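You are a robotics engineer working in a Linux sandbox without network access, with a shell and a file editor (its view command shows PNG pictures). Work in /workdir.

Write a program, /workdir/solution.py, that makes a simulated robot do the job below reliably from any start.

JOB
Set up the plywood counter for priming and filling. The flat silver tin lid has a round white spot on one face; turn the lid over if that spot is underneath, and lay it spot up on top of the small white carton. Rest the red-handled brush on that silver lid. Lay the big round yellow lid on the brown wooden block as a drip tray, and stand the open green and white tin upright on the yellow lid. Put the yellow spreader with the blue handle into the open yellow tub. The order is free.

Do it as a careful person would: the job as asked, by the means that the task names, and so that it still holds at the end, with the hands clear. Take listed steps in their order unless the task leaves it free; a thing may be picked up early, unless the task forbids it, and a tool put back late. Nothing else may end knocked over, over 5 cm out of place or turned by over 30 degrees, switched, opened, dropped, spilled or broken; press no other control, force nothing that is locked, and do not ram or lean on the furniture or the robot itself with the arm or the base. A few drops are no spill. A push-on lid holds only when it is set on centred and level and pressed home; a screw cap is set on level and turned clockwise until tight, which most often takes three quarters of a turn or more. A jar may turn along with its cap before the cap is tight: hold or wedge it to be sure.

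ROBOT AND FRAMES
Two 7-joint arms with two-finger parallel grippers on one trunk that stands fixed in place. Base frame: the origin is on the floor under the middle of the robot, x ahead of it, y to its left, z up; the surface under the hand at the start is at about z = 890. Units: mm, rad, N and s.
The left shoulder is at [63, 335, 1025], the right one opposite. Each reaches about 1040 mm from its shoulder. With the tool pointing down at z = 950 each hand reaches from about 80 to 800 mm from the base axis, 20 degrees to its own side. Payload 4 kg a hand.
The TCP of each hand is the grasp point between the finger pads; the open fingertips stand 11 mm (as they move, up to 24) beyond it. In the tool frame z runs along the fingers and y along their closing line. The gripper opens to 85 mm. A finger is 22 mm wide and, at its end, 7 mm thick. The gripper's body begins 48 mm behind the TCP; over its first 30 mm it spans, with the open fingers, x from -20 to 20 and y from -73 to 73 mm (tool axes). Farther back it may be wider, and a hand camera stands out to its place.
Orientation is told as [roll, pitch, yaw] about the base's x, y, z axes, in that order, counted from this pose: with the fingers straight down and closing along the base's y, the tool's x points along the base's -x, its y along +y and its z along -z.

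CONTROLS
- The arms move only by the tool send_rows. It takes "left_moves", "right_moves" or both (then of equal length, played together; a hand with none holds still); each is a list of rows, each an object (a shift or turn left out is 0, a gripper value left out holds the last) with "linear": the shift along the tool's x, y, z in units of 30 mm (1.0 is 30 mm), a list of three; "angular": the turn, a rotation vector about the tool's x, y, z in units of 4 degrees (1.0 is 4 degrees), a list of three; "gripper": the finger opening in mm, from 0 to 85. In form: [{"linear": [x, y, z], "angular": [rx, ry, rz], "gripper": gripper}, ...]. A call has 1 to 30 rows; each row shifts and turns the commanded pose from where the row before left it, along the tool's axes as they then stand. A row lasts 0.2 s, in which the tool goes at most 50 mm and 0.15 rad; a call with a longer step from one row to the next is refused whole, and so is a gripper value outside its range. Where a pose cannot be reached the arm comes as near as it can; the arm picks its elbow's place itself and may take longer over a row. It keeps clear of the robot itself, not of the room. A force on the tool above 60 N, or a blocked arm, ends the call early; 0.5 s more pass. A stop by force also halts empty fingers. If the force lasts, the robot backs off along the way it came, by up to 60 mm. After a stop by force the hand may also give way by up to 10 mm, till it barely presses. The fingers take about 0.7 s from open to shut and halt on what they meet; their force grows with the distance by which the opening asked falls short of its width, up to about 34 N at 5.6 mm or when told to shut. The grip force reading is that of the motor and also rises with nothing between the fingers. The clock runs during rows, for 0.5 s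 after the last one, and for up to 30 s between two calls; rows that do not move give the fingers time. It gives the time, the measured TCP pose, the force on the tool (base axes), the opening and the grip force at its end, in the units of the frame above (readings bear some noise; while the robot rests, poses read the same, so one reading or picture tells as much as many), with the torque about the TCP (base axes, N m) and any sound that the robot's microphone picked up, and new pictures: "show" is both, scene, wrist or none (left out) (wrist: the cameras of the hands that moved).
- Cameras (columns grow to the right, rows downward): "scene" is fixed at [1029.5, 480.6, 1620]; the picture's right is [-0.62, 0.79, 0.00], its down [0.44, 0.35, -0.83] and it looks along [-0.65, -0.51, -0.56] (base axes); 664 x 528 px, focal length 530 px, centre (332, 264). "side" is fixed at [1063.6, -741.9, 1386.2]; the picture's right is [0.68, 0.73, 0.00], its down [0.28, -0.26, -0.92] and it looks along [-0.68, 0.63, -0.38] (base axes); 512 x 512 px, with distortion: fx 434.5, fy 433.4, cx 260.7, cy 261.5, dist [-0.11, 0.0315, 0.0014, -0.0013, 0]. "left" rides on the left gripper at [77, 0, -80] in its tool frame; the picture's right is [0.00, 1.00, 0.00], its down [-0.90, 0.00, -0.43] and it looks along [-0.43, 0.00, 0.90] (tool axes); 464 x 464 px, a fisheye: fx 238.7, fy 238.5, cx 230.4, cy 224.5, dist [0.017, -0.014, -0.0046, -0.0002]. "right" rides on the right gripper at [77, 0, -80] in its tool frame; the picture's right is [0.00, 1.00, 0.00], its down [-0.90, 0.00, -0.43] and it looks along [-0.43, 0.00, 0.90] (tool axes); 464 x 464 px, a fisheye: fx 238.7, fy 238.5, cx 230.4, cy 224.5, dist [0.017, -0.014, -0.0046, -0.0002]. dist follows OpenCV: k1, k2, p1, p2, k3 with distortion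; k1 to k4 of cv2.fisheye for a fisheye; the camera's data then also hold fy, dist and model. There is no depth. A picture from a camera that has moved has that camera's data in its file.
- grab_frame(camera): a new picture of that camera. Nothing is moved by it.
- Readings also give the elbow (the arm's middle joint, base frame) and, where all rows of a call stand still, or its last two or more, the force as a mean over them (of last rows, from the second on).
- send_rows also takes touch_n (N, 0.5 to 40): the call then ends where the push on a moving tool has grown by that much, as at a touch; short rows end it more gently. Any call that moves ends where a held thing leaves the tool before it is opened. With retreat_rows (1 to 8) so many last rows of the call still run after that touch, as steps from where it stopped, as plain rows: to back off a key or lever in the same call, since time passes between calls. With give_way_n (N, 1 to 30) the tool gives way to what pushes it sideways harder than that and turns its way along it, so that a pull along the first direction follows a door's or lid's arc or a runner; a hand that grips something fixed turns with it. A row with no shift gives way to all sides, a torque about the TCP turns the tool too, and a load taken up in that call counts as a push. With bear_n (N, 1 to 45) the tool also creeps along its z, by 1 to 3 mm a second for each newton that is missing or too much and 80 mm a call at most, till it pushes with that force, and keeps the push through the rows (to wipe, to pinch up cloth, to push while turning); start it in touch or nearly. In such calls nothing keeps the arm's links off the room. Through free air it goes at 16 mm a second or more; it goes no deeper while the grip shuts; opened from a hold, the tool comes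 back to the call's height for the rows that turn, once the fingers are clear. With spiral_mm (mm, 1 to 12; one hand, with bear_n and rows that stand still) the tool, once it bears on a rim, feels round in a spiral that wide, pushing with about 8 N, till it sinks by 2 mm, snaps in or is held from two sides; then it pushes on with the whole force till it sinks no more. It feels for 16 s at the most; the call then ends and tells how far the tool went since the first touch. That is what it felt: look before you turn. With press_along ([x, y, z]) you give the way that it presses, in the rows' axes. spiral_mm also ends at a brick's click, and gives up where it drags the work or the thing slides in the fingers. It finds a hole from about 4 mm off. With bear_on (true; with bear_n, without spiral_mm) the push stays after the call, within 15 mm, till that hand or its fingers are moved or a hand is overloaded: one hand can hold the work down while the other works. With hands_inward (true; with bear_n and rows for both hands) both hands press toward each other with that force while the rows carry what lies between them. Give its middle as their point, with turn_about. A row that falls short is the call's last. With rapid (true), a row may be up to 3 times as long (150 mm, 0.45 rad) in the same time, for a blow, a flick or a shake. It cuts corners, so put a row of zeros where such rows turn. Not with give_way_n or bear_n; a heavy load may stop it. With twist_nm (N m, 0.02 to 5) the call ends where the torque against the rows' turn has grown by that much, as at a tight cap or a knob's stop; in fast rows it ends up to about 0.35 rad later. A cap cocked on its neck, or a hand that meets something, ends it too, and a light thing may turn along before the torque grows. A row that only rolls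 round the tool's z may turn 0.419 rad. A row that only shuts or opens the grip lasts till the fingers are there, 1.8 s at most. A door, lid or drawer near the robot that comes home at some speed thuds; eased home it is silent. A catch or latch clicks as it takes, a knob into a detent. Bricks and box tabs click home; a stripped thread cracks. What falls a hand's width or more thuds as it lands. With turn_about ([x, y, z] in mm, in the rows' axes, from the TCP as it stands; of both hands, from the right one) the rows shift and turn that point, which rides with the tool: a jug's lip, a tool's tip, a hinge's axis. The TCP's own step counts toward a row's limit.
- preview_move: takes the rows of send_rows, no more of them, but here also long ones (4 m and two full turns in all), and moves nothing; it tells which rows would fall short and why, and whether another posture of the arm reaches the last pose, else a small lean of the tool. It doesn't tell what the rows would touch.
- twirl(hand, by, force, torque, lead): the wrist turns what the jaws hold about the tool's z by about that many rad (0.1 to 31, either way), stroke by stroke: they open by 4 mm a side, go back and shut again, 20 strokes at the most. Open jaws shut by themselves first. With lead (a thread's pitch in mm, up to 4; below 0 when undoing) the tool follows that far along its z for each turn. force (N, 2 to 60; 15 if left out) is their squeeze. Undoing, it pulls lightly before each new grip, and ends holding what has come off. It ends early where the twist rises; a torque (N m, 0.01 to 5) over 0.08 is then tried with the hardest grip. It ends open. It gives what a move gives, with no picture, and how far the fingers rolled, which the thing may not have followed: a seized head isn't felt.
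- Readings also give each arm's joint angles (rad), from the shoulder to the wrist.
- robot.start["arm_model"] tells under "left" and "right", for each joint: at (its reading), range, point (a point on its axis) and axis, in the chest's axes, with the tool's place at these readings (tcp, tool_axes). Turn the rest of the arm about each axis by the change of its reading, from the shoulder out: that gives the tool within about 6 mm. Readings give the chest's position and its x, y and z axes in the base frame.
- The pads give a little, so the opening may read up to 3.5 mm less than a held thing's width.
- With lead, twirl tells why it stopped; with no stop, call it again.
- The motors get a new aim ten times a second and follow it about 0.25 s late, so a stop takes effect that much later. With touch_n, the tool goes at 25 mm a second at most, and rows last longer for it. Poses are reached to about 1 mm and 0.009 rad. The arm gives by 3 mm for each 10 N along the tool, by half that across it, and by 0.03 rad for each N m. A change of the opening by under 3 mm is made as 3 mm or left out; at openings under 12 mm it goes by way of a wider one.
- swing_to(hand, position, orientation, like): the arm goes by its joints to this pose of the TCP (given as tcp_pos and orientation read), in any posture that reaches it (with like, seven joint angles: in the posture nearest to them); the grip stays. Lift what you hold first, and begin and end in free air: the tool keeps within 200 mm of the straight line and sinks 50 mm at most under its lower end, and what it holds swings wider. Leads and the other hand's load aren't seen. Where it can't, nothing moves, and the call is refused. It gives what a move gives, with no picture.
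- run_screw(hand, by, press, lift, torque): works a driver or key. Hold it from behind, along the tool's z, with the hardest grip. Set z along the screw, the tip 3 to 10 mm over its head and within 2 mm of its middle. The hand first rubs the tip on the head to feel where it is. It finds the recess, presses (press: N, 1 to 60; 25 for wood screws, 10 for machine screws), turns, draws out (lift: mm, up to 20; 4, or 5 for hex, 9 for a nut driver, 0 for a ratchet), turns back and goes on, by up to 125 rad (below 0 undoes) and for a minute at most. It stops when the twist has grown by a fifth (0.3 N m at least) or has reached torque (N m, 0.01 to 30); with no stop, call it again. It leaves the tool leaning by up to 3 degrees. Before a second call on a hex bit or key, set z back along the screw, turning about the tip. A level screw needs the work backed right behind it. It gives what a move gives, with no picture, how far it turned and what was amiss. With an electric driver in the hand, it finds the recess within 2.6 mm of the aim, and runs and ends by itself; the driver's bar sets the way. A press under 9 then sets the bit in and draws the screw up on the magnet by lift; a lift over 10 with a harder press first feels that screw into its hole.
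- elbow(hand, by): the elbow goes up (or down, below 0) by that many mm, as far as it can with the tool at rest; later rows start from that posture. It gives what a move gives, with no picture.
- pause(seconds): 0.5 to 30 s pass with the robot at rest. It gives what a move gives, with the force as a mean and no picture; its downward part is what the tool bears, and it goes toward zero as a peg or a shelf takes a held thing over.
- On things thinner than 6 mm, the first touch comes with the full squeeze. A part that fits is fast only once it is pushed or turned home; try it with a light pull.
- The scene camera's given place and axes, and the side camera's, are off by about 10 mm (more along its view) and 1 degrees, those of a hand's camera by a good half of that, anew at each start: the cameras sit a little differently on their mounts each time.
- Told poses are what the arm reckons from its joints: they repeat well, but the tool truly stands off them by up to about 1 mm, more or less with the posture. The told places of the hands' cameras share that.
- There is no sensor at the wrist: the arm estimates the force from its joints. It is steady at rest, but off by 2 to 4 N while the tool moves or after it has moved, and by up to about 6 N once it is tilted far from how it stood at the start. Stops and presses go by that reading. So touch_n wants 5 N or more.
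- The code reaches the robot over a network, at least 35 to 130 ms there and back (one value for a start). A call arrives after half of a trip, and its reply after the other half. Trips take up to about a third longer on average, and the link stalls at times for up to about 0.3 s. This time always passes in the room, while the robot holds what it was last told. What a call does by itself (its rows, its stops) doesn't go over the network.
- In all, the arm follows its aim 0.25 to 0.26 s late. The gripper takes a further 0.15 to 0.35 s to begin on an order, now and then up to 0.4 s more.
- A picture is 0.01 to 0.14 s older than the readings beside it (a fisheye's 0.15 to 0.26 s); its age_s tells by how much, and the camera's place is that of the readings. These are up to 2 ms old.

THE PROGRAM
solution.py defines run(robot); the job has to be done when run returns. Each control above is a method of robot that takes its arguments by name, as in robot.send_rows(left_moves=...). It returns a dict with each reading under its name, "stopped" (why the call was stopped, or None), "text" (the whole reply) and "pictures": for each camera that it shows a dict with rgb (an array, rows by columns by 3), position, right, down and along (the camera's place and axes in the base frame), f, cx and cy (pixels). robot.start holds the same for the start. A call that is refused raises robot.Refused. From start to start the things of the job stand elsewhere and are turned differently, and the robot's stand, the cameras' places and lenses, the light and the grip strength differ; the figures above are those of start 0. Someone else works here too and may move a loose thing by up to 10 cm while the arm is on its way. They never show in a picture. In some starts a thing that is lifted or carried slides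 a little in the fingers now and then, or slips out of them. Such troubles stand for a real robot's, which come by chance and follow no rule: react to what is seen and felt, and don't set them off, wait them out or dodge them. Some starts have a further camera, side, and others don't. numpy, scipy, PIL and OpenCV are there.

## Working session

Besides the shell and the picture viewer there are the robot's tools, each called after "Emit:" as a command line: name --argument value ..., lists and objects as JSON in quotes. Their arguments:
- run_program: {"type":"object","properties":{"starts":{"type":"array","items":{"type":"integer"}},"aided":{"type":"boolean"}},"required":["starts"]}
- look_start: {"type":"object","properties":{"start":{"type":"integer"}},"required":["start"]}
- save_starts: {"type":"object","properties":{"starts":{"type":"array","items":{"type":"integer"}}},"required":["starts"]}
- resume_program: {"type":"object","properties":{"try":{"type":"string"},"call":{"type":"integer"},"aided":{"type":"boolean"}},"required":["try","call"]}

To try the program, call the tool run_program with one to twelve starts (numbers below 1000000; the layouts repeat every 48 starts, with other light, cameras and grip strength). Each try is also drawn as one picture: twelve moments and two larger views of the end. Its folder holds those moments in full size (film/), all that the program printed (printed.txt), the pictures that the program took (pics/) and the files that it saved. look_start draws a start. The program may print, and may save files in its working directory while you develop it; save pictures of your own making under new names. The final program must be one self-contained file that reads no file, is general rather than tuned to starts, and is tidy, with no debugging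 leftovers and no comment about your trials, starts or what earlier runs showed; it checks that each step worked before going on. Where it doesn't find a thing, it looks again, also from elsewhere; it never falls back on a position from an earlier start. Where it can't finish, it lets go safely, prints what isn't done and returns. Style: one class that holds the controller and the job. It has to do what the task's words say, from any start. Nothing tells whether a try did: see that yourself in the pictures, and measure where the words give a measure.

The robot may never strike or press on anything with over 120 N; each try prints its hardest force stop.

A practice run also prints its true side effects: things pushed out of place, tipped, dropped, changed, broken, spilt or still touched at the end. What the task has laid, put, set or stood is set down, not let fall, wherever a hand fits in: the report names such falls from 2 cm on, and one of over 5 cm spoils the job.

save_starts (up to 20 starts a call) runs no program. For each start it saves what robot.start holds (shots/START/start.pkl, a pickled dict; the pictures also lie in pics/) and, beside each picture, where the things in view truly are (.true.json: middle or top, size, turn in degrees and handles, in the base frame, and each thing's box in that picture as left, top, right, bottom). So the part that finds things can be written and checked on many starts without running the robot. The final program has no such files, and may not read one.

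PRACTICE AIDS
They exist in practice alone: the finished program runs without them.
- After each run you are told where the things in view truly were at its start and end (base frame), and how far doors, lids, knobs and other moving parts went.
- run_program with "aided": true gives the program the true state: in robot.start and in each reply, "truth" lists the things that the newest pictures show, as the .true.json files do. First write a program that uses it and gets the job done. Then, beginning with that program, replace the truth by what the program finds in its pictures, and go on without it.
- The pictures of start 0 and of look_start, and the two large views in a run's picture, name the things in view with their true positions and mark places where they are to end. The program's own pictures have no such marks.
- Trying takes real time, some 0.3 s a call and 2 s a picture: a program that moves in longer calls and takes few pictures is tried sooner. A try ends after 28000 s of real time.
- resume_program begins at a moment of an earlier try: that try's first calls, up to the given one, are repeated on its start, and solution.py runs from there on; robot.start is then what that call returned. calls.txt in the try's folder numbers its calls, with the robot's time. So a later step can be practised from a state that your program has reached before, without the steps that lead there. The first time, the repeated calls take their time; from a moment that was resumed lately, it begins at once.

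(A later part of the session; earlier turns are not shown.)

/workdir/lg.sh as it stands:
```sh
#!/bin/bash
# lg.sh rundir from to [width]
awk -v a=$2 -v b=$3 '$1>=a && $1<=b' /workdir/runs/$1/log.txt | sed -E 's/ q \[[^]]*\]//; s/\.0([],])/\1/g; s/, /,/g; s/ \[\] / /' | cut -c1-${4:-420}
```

```bash
cd /workdir && for a in "045_start456 70 119" "045_start514 64 84" "045_start447 96 104"; do set -- $a; echo $1; awk -v a=$2 -v b=$3 '$1>=a && $1<=b' runs/$1/log.txt | sed -E 's/\.0([],])/\1/g; s/, /,/g; s/ \[\] / /; s/e-1 //g' | cut -c1-185; done; ./lg.sh 045_start456 120 150 200 | grep -v swing; ./lg.sh 045_start514 338 366 150
```

```text
045_start456
70 121 l swing [887.1,106.1,1067.6] F [1.5,-0.4,-2.8] w 20.2 q [0.3,0.83,-0.2,1.31,2.19,0.57,-0.66] dq 0.01  
75 look tub(853,-383,890)0.68/74 blo(974,106,889)0.68/121 yel(975,106,1033)0.45/83 tin(754,203,889)0.52/88 car(496,322,890)0.43/76 sil(582,218,889)0.55/46 spr(721,-129,890)0.63/38 bru(5
75 ACT P yellow lid left 3.5383011856609152 14.012912335421408
76 125 l send_ [889.4,106.5,1020.8] F [1.5,0.7,-1.3] w 20.2 q [0.28,0.91,-0.23,1.34,2.34,0.65,-0.8]   
77 128 l send_ ['touch_n'] [889.4,106.1,981.9] F [2.6,-0.7,2.1] w 20.2 q [0.27,0.98,-0.24,1.36,2.45,0.73,-0.89]   
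78 130 l send_ ['touch_n'] [889.3,106.1,979.4] F [2.2,-0.1,3.2] w 20.2 q [0.27,0.98,-0.24,1.36,2.44,0.72,-0.89]   
79 132 l send_ [889.4,106.1,979.3] F [2.8,0.5,-2.4] w 46.8 q [0.27,0.98,-0.24,1.36,2.44,0.73,-0.89]   
80 138 l send_ [865.1,106.6,991.2] F [1.2,-0.1,-0.6] w 46.8 q [0.15,1,-0.63,0.78,0.96,0.92,0.83]   
81 139 l send_ [865.5,106,1015.2] F [2.1,0.4,-1.4] w 46.8 q [0.16,0.99,-0.64,0.72,0.94,0.97,0.87]   
86 look tub(853,-383,890)0.68/75 blo(976,105,889)0.64/72 yel(957,102,916)0.75/108 tin(754,203,889)0.52/98 car(496,322,890)0.49/76 sil(581,218,889)0.57/46 spr(721,-130,890)0.61/34 bru(50
87 150 l send_ [865.5,106.3,1014.9] F [2.2,0.8,-1.3] w 41.8 q [0.16,0.99,-0.64,0.72,0.94,0.97,0.87]   
88 153 l swing [819.5,254.8,1039.2] F [3,0.1,-1.8] w 41.8 q [0.08,0.82,-0.5,0.96,1.04,1.08,1.01] dq 0.01  
89 154 l swing [808.6,255.7,1032.7] F [2,0.2,-1.7] w 41.8 q [0.1,0.82,-0.49,1.01,1.07,1.09,1.03] dq 0.00  
90 156 l swing [738.2,262.4,1010.4] F [1.5,0.2,-1.3] w 41.8 q [0.22,0.74,-0.39,1.34,1.29,1.16,1.15] dq 0.04  
91 157 l swing [720.3,237.6,998.7] F [2.7,0.6,-0.6] w 41.8 q [0.29,0.73,-0.37,1.44,1.37,1.16,1.17] dq 0.05  
96 look tub(853,-383,890)0.65/92 blo(977,105,889)0.63/62 yel(960,102,916)0.63/93 tin(756,205,890)0.54/155 car(496,322,890)0.51/76 sil(581,218,889)0.45/46 spr(720,-130,889)0.67/44 bru(50
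96 ACT G tin left 4.581193185880678 35.000116353088735
97 161 l send_ [722.1,239.8,998.5] F [1.5,-0.1,-3.2] w 41.8 q [0.28,0.73,-0.37,1.44,1.37,1.16,1.17]   
98 165 l send_ ['touch_n'] [722.2,239.9,953.6] F [2.1,1.1,-1.8] w 41.8 q [0.29,0.8,-0.36,1.48,1.44,1.14,1.05]   
99 166 l send_ [721.5,240.1,955.9] F [2.3,-0.2,0.9] w 9.4 q [0.29,0.8,-0.36,1.47,1.43,1.14,1.08]   
100 168 l send_ [722.9,239.5,996] F [1.5,-0.1,-7] w 9.4 q [0.29,0.74,-0.37,1.44,1.39,1.17,1.16]   
101 169 l swing [729.1,229.1,1006.4] F [1.9,0.8,-6.6] w 9.4 q [0.29,0.74,-0.38,1.41,1.38,1.17,1.2] dq 0.02  
102 170 l swing [798.7,163.7,1043.6] F [1.6,-0.3,-6.8] w 9.4 q [0.23,0.79,-0.52,1.22,1.45,1.04,1.49] dq 0.01  
103 172 l swing [864.5,139.5,1038] F [2.8,1.5,-5.6] w 9.4 q [0.18,0.88,-0.53,1.06,1.42,0.84,1.75] dq 0.01  
104 174 l swing [926.2,142.1,1048.4] F [1.1,-0.3,-4.3] w 9.4 q [0.12,0.99,-0.61,0.82,1.28,0.74,2.14] dq 0.02  
105 175 l swing [952.1,152.6,1056.1] F [1.8,1.8,-6] w 9.4 q [0.09,1.05,-0.69,0.68,1.21,0.73,2.35] dq 0.01  
110 look tub(853,-383,890)0.67/74 blo(976,106,889)0.66/53 yel(959,103,916)0.60/84 tin(956,104,995)0.57/96 car(496,322,890)0.58/76 sil(581,218,889)0.56/46 spr(721,-128,889)0.66/49 bru(50
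110 ACT P tin left 2.77221372756897 35.00000000000001
111 178 l send_ [950,152.4,1044.3] F [2.1,0.3,-5.1] w 9.4 q [0.08,1.05,-0.68,0.7,1.22,0.72,2.33]   
112 183 l send_ ['touch_n'] [949,152.2,1004.6] F [4.3,0.2,-2.3] w 9.4 q [0.08,1.07,-0.62,0.77,1.25,0.65,2.24]  stopped in row 16 (left hand): the force on the tool changed by as much as
113 184 l send_ ['touch_n'] [948.9,152.4,1004.6] F [2.8,0.3,3.4] w 9.4 q [0.08,1.07,-0.62,0.78,1.25,0.64,2.24]   
114 185 l send_ ['touch_n'] [948.8,152.3,1004.7] F [1.2,2.4,7] w 9.4 q [0.08,1.07,-0.62,0.78,1.25,0.64,2.23]   
115 187 l send_ [948.3,152.6,1004.6] F [3,-0.8,-1.5] w 21.6 q [0.08,1.07,-0.62,0.78,1.24,0.64,2.24]   
116 189 l send_ [951.7,151.2,1041.2] F [3.2,1.2,-0.8] w 21.6 q [0.1,1.05,-0.63,0.71,1.22,0.7,2.3]   
117 191 l send_ [951.7,151.3,1040.8] F [3.2,1.5,-1] w 85.3 q [0.1,1.05,-0.63,0.71,1.22,0.7,2.3]   
045_start514
64 116 r send_ [343.6,151.3,966.3] F [-0.7,0.7,2.2] w 20.5 q [1.35,0.82,-0.37,1.72,1.49,1.52,-0.93]   
65 118 r send_ [344.7,151,1058.1] F [1.2,0.1,-0.7] w 20.1 q [1.31,0.65,-0.42,1.65,1.43,1.56,-0.71]   
66 123 r swing [371.6,133.8,1084.8] F [0.7,0.8,-0.8] w 20.1 q [1.23,0.61,-0.44,1.55,1.35,1.56,-0.7] dq 0.02  
67 125 r swing [463.6,-37.2,1167.7] F [0,-0.1,0.6] w 20.1 q [0.83,0.39,-0.45,1.39,1.04,1.63,-0.69] dq 0.01  
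68 128 r swing [715.5,-95.8,1130.5] F [-0.6,0.8,-0.1] w 20.1 q [0.25,0.52,-0.55,1.43,1.32,0.9,0.01] dq 0.04  
69 128 r swing [729.2,-102.6,1128.4] F [0.1,1.8,-0.1] w 20.1 q [0.2,0.53,-0.58,1.43,1.36,0.86,0.04] dq 0.02  
70 REFUSED swing_to it found no way there; nothing moved
71 REFUSED swing_to it found no way there; nothing moved
72 REFUSED swing_to it found no way there; nothing moved
73 130 r swing [722,-136,1148.7] F [-0.7,0.5,0.5] w 20.1 q [0.2,0.53,-0.61,1.37,1.34,1.04,-0.1] dq 0.01  
74 131 r swing [688.6,-130.7,1147.7] F [-1.4,-0.3,0.4] w 20.1 q [0.28,0.51,-0.59,1.39,1.32,1.15,-0.2] dq 0.05  
75 132 r swing [661.2,-113.6,1139.2] F [-0.5,-1,-0.6] w 20.1 q [0.35,0.5,-0.58,1.43,1.33,1.22,-0.28] dq 0.05  
76 133 r swing [644.8,-99.2,1131.4] F [1.2,1.1,1.5] w 20.1 q [0.39,0.5,-0.58,1.47,1.34,1.25,-0.31] dq 0.03  
77 135 r swing [542.3,-23.5,1090.5] F [0.7,3.5,0.7] w 20.1 q [0.72,0.5,-0.49,1.69,1.41,1.36,-0.53] dq 0.02  
78 136 r swing [513.2,-8.7,1084.4] F [-1.5,1.6,1.5] w 20.1 q [0.79,0.51,-0.5,1.75,1.45,1.4,-0.6] dq 0.01  
79 137 r swing [447.1,70.2,1050.5] F [-0.3,1.6,0] w 20.1 q [1.14,0.6,-0.31,1.86,1.57,1.41,-0.82] dq 0.01  
80 138 r swing [429.9,100.7,1040.6] F [-0.1,-0.5,-0.3] w 20.1 q [1.24,0.65,-0.26,1.86,1.62,1.42,-0.9] dq 0.00  
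80 ACT P yellow lid right 14.809391238952507 14.012912335421408
81 140 r send_ [429.6,99.5,995.3] F [-0.3,2.3,-0.8] w 20.1 q [1.24,0.74,-0.24,1.89,1.65,1.42,-1.02]   
82 144 r send_ ['touch_n'] [430.4,100.1,957.2] F [0.1,1.2,1.3] w 20.1 q [1.26,0.83,-0.22,1.89,1.68,1.44,-1.11]  stopped in row 15 (right hand): the force on the tool changed by as much 
83 145 r send_ ['touch_n'] [430.3,99.7,952.5] F [-2.2,2.4,4] w 20.1 q [1.26,0.84,-0.22,1.89,1.69,1.44,-1.13]   
84 146 r send_ [430.3,99.6,952.2] F [-2.2,2,0.6] w 46.9 q [1.26,0.84,-0.22,1.9,1.69,1.44,-1.14]   
045_start447
96 look tub(734,-368,890)0.64/108 blo(987,121,890)0.61/62 yel(991,116,916)0.57/92 tin(845,340,890)0.52/138 car(720,84,890)0.60/42 sil(637,188,890)0.63/26 spr(934,-86,889)0.55/71 bru(497
96 ACT G tin left 7.544807990831314 35.0003824017365
97 166 l send_ [859.7,386,998.3] F [1,1.9,-1.5] w 41.6 q [-0.05,0.82,0.41,1.25,1.68,-0.74,1.57]   
98 170 l send_ ['touch_n'] [859.6,385.3,953.3] F [1.5,2.6,0] w 41.6 q [-0.07,0.87,0.36,1.29,1.6,-0.71,1.71]   
99 172 l send_ [859.4,387.3,955.5] F [1.9,2.9,0.3] w 9.6 q [-0.06,0.87,0.38,1.28,1.62,-0.72,1.68]   
100 174 l send_ [859.5,384.7,995.7] F [1.3,-0.6,-6.7] w 4.4 q [-0.06,0.82,0.39,1.27,1.66,-0.73,1.61]   
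101 176 l send_ ['touch_n'] [859.7,385.5,988.5] F [1,-0.7,-5.6] w 3.6 q [-0.06,0.83,0.38,1.27,1.65,-0.73,1.62]  stopped in row 5 (left hand): the force on the tool changed by as much as
102 177 l send_ [858.9,385.3,989.1] F [0.7,-0.4,-1.2] w 42.0 q [-0.06,0.83,0.38,1.28,1.64,-0.73,1.63]   
103 178 l send_ [859.3,386.4,997.8] F [1.3,0,-2.2] w 42.0 q [-0.05,0.82,0.4,1.25,1.69,-0.74,1.57]   
104 179 l send_ [859.4,386.1,997.8] F [1.4,-0.4,-2.2] w 85.2 q [-0.05,0.82,0.4,1.25,1.69,-0.74,1.57]   
146 survey tub(852,-383,890)0.65/212 e-1 blo(976,106,889)0.64/155 e-1 yel(959,103,916)0.67/203 e-1 tin(953,105,938)0.57/307 e-1 car(496,321,890)0.61/183 e-1 sil(583,219,889)0.49/147 e-1 spr(721,-129,8
147 247 r send_ [330.1,-399.9,1240.7] F [0.6,1.9,2.3] w 60.5   
338 518 r swing [374.1,160.1,1106.9] F [0.7,1.9,0.4] w 20.1 dq 0.01  
339 519 r swing [391.1,150.8,1129.6] F [0.2,0.7,1.6] w 20.1 dq 0.01  
340 520 r swing [408.4,126.6,1066.2] F [0.6,2.2,1] w 20.1 dq 0.01  
341 522 r swing [464.3,136,1078.3] F [-0.1,0.9,0.5] w 20.1 dq 0.01  
342 523 r swing [399.8,137.7,1079.3] F [-0.4,2.2,-0.3] w 20.1 dq 0.01  
343 524 r swing [453.7,129.6,1079.4] F [-0.4,0.7,0.1] w 20.1 dq 0.02  
344 526 r swing [460.5,5.9,1067.3] F [0.6,1.7,-0.2] w 20.1 dq 0.03  
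345 527 r swing [495.8,1.2,1078.6] F [-0.7,2.3,-0.9] w 20.1 dq 0.02  
346 529 r swing [510,-23,1064.8] F [0.1,3.4,-1.1] w 20.1 dq 0.01  
347 530 r swing [595.8,-15.9,1057] F [-1.1,2,1.1] w 20.1 dq 0.03  
348 532 r swing [641,-70.8,1076.9] F [1.8,1.4,0.5] w 20.1 dq 0.04  
349 533 r swing [641.5,-34.7,1098] F [1.4,-0.1,-0.3] w 20.1 dq 0.06  
350 534 r swing [657.5,-76.9,1106.4] F [0.2,1.4,0.6] w 20.1 dq 0.04  
351 537 r swing [851.5,-53.9,1136.4] F [-1.8,0.5,0] w 20.1 dq 0.02  
352 538 r swing [880.3,-63.9,1118.1] F [0.4,0.2,-0.2] w 20.1 dq 0.08  
353 540 r swing [917.9,-43.4,1102.1] F [-0.1,1.1,-0.9] w 20.1 dq 0.07  
354 543 r swing [817.7,173.5,1118.3] F [-2,1,0] w 20.1 dq 0.02  
355 544 r swing [829.8,162.9,1121] F [-1.2,1.1,-1.6] w 20.1 dq 0.04  
356 545 r swing [880.7,103.3,1106] F [-0.2,0.2,-0.2] w 20.1 dq 0.05  
357 547 r swing [903.6,62.8,1086.9] F [-1.1,-0.6,-0.1] w 20.1 dq 0.06  
358 548 r swing [915.5,31.7,1067.9] F [-2.4,-0.8,1.2] w 20.1 dq 0.05  
363 look tub(849,-419,890)0.62/80 e-1 blo(979,94,889)0.67/130 e-1 yel(976,92,1034)0.54/93 e-1 tin(792,295,889)0.53/104 e-1 car(761,122,890)0.32/33 e-1
363 ACT P yellow lid right 7.618143824502455 14.012912335421408
364 552 r send_ [921.5,35.8,1021.7] F [0.7,-1.6,-0.6] w 20.1   
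365 556 r send_ ['touch_n'] [922.1,36,974.4] F [-0.8,1.3,1.7] w 20.1   
366 559 r send_ [921.2,35.6,975.3] F [-0.1,-1.5,-1.2] w 47.5   
```

```bash
cd /workdir && cat src/exp_base.py; grep -h "REFUSED" runs/0[34]*/log.txt | cut -d' ' -f2- | sort | uniq -c; for f in $(grep -l REFUSED runs/0[34]*/log.txt); do echo $f $(grep REFUSED $f | cut -d' ' -f1 | tr '\n' ' ') of $(tail -1 $f | cut -d' ' -f1); done
```

```text
def resumed(robot,d,n,cls=Dev):
    model,R=pickle.load(open('/workdir/runs/%s/rec.pkl'%d,'rb')); r=max((r for r in R if r['n']<=n),key=lambda r:r['n'])
    t=Tap(robot); t.n=n; t.start={**r['shots'][0][2],**robot.start,'arm_model':model,'pictures':{}}
    j=cls(t); j.__dict__.update(pickle.loads(r['after'])); return j
def tr(j,name,cam='scene'):
    j.robot.grab_frame(camera=cam); t=j.robot.truth.get(name); return t and (t['centre'],t['tilt'],t['yaw'])
      9 REFUSED swing_to it found no way there; nothing moved
runs/030_start253/log.txt 68 of 465
runs/030_start267/log.txt 170 of 353
runs/034_start299/log.txt 248 of 381
runs/043_start338/log.txt 327 of 340
runs/043_start370/log.txt 69 of 586
runs/044_start399/log.txt 364 of 377
runs/045_start514/log.txt 70 71 72 of 442
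```

```bash
cd /workdir && ls && cat build.sh && wc -l src/*
```

```text
__pycache__
base.py
both.sh
build.sh
c1.py
c2.py
c3.py
c4.py
cam.py
chk.py
d11.py
data.py
e1.py
ed.py
exp.py
fin.py
inh.py
k2.py
k3.py
k4.py
kin.py
ksim.py
lg.sh
mkexp.sh
mont.py
off.py
pics
pos.py
rp.py
runs
seq.py
shots
solution.py
sp.py
src
src_bak1
src_bak2
src_bak3
src_bak4
src_bak5
src_bak6
start0
t1.py
t2.py
tile.py
tools_common.py
v
v1.py
v2.py
v3.py
v4.py
v5.py
v6.py
v7.py
v8.py
x1.py
x2.py
x3.py
x4.py
x5.py
x6.py
#!/bin/bash
# build.sh [dev]: solution.py from src parts; "dev" appends the logging harness
cd /workdir; (cat src/head.py; echo; cat src/motion.py src/vision.py src/watch.py src/job.py; [ -n "$1" ] && cat src/$1.py) > solution.py; python -m pyflakes solution.py 2>/dev/null; python -c "compile(open('solution.py').read(),'s','exec')"; wc -l solution.py
   30 src/collect.py
   60 src/dev.py
    7 src/exp_base.py
  186 src/head.py
  436 src/job.py
   67 src/job_test.py
  481 src/motion.py
  305 src/vision.py
  182 src/watch.py
 1754 total
```

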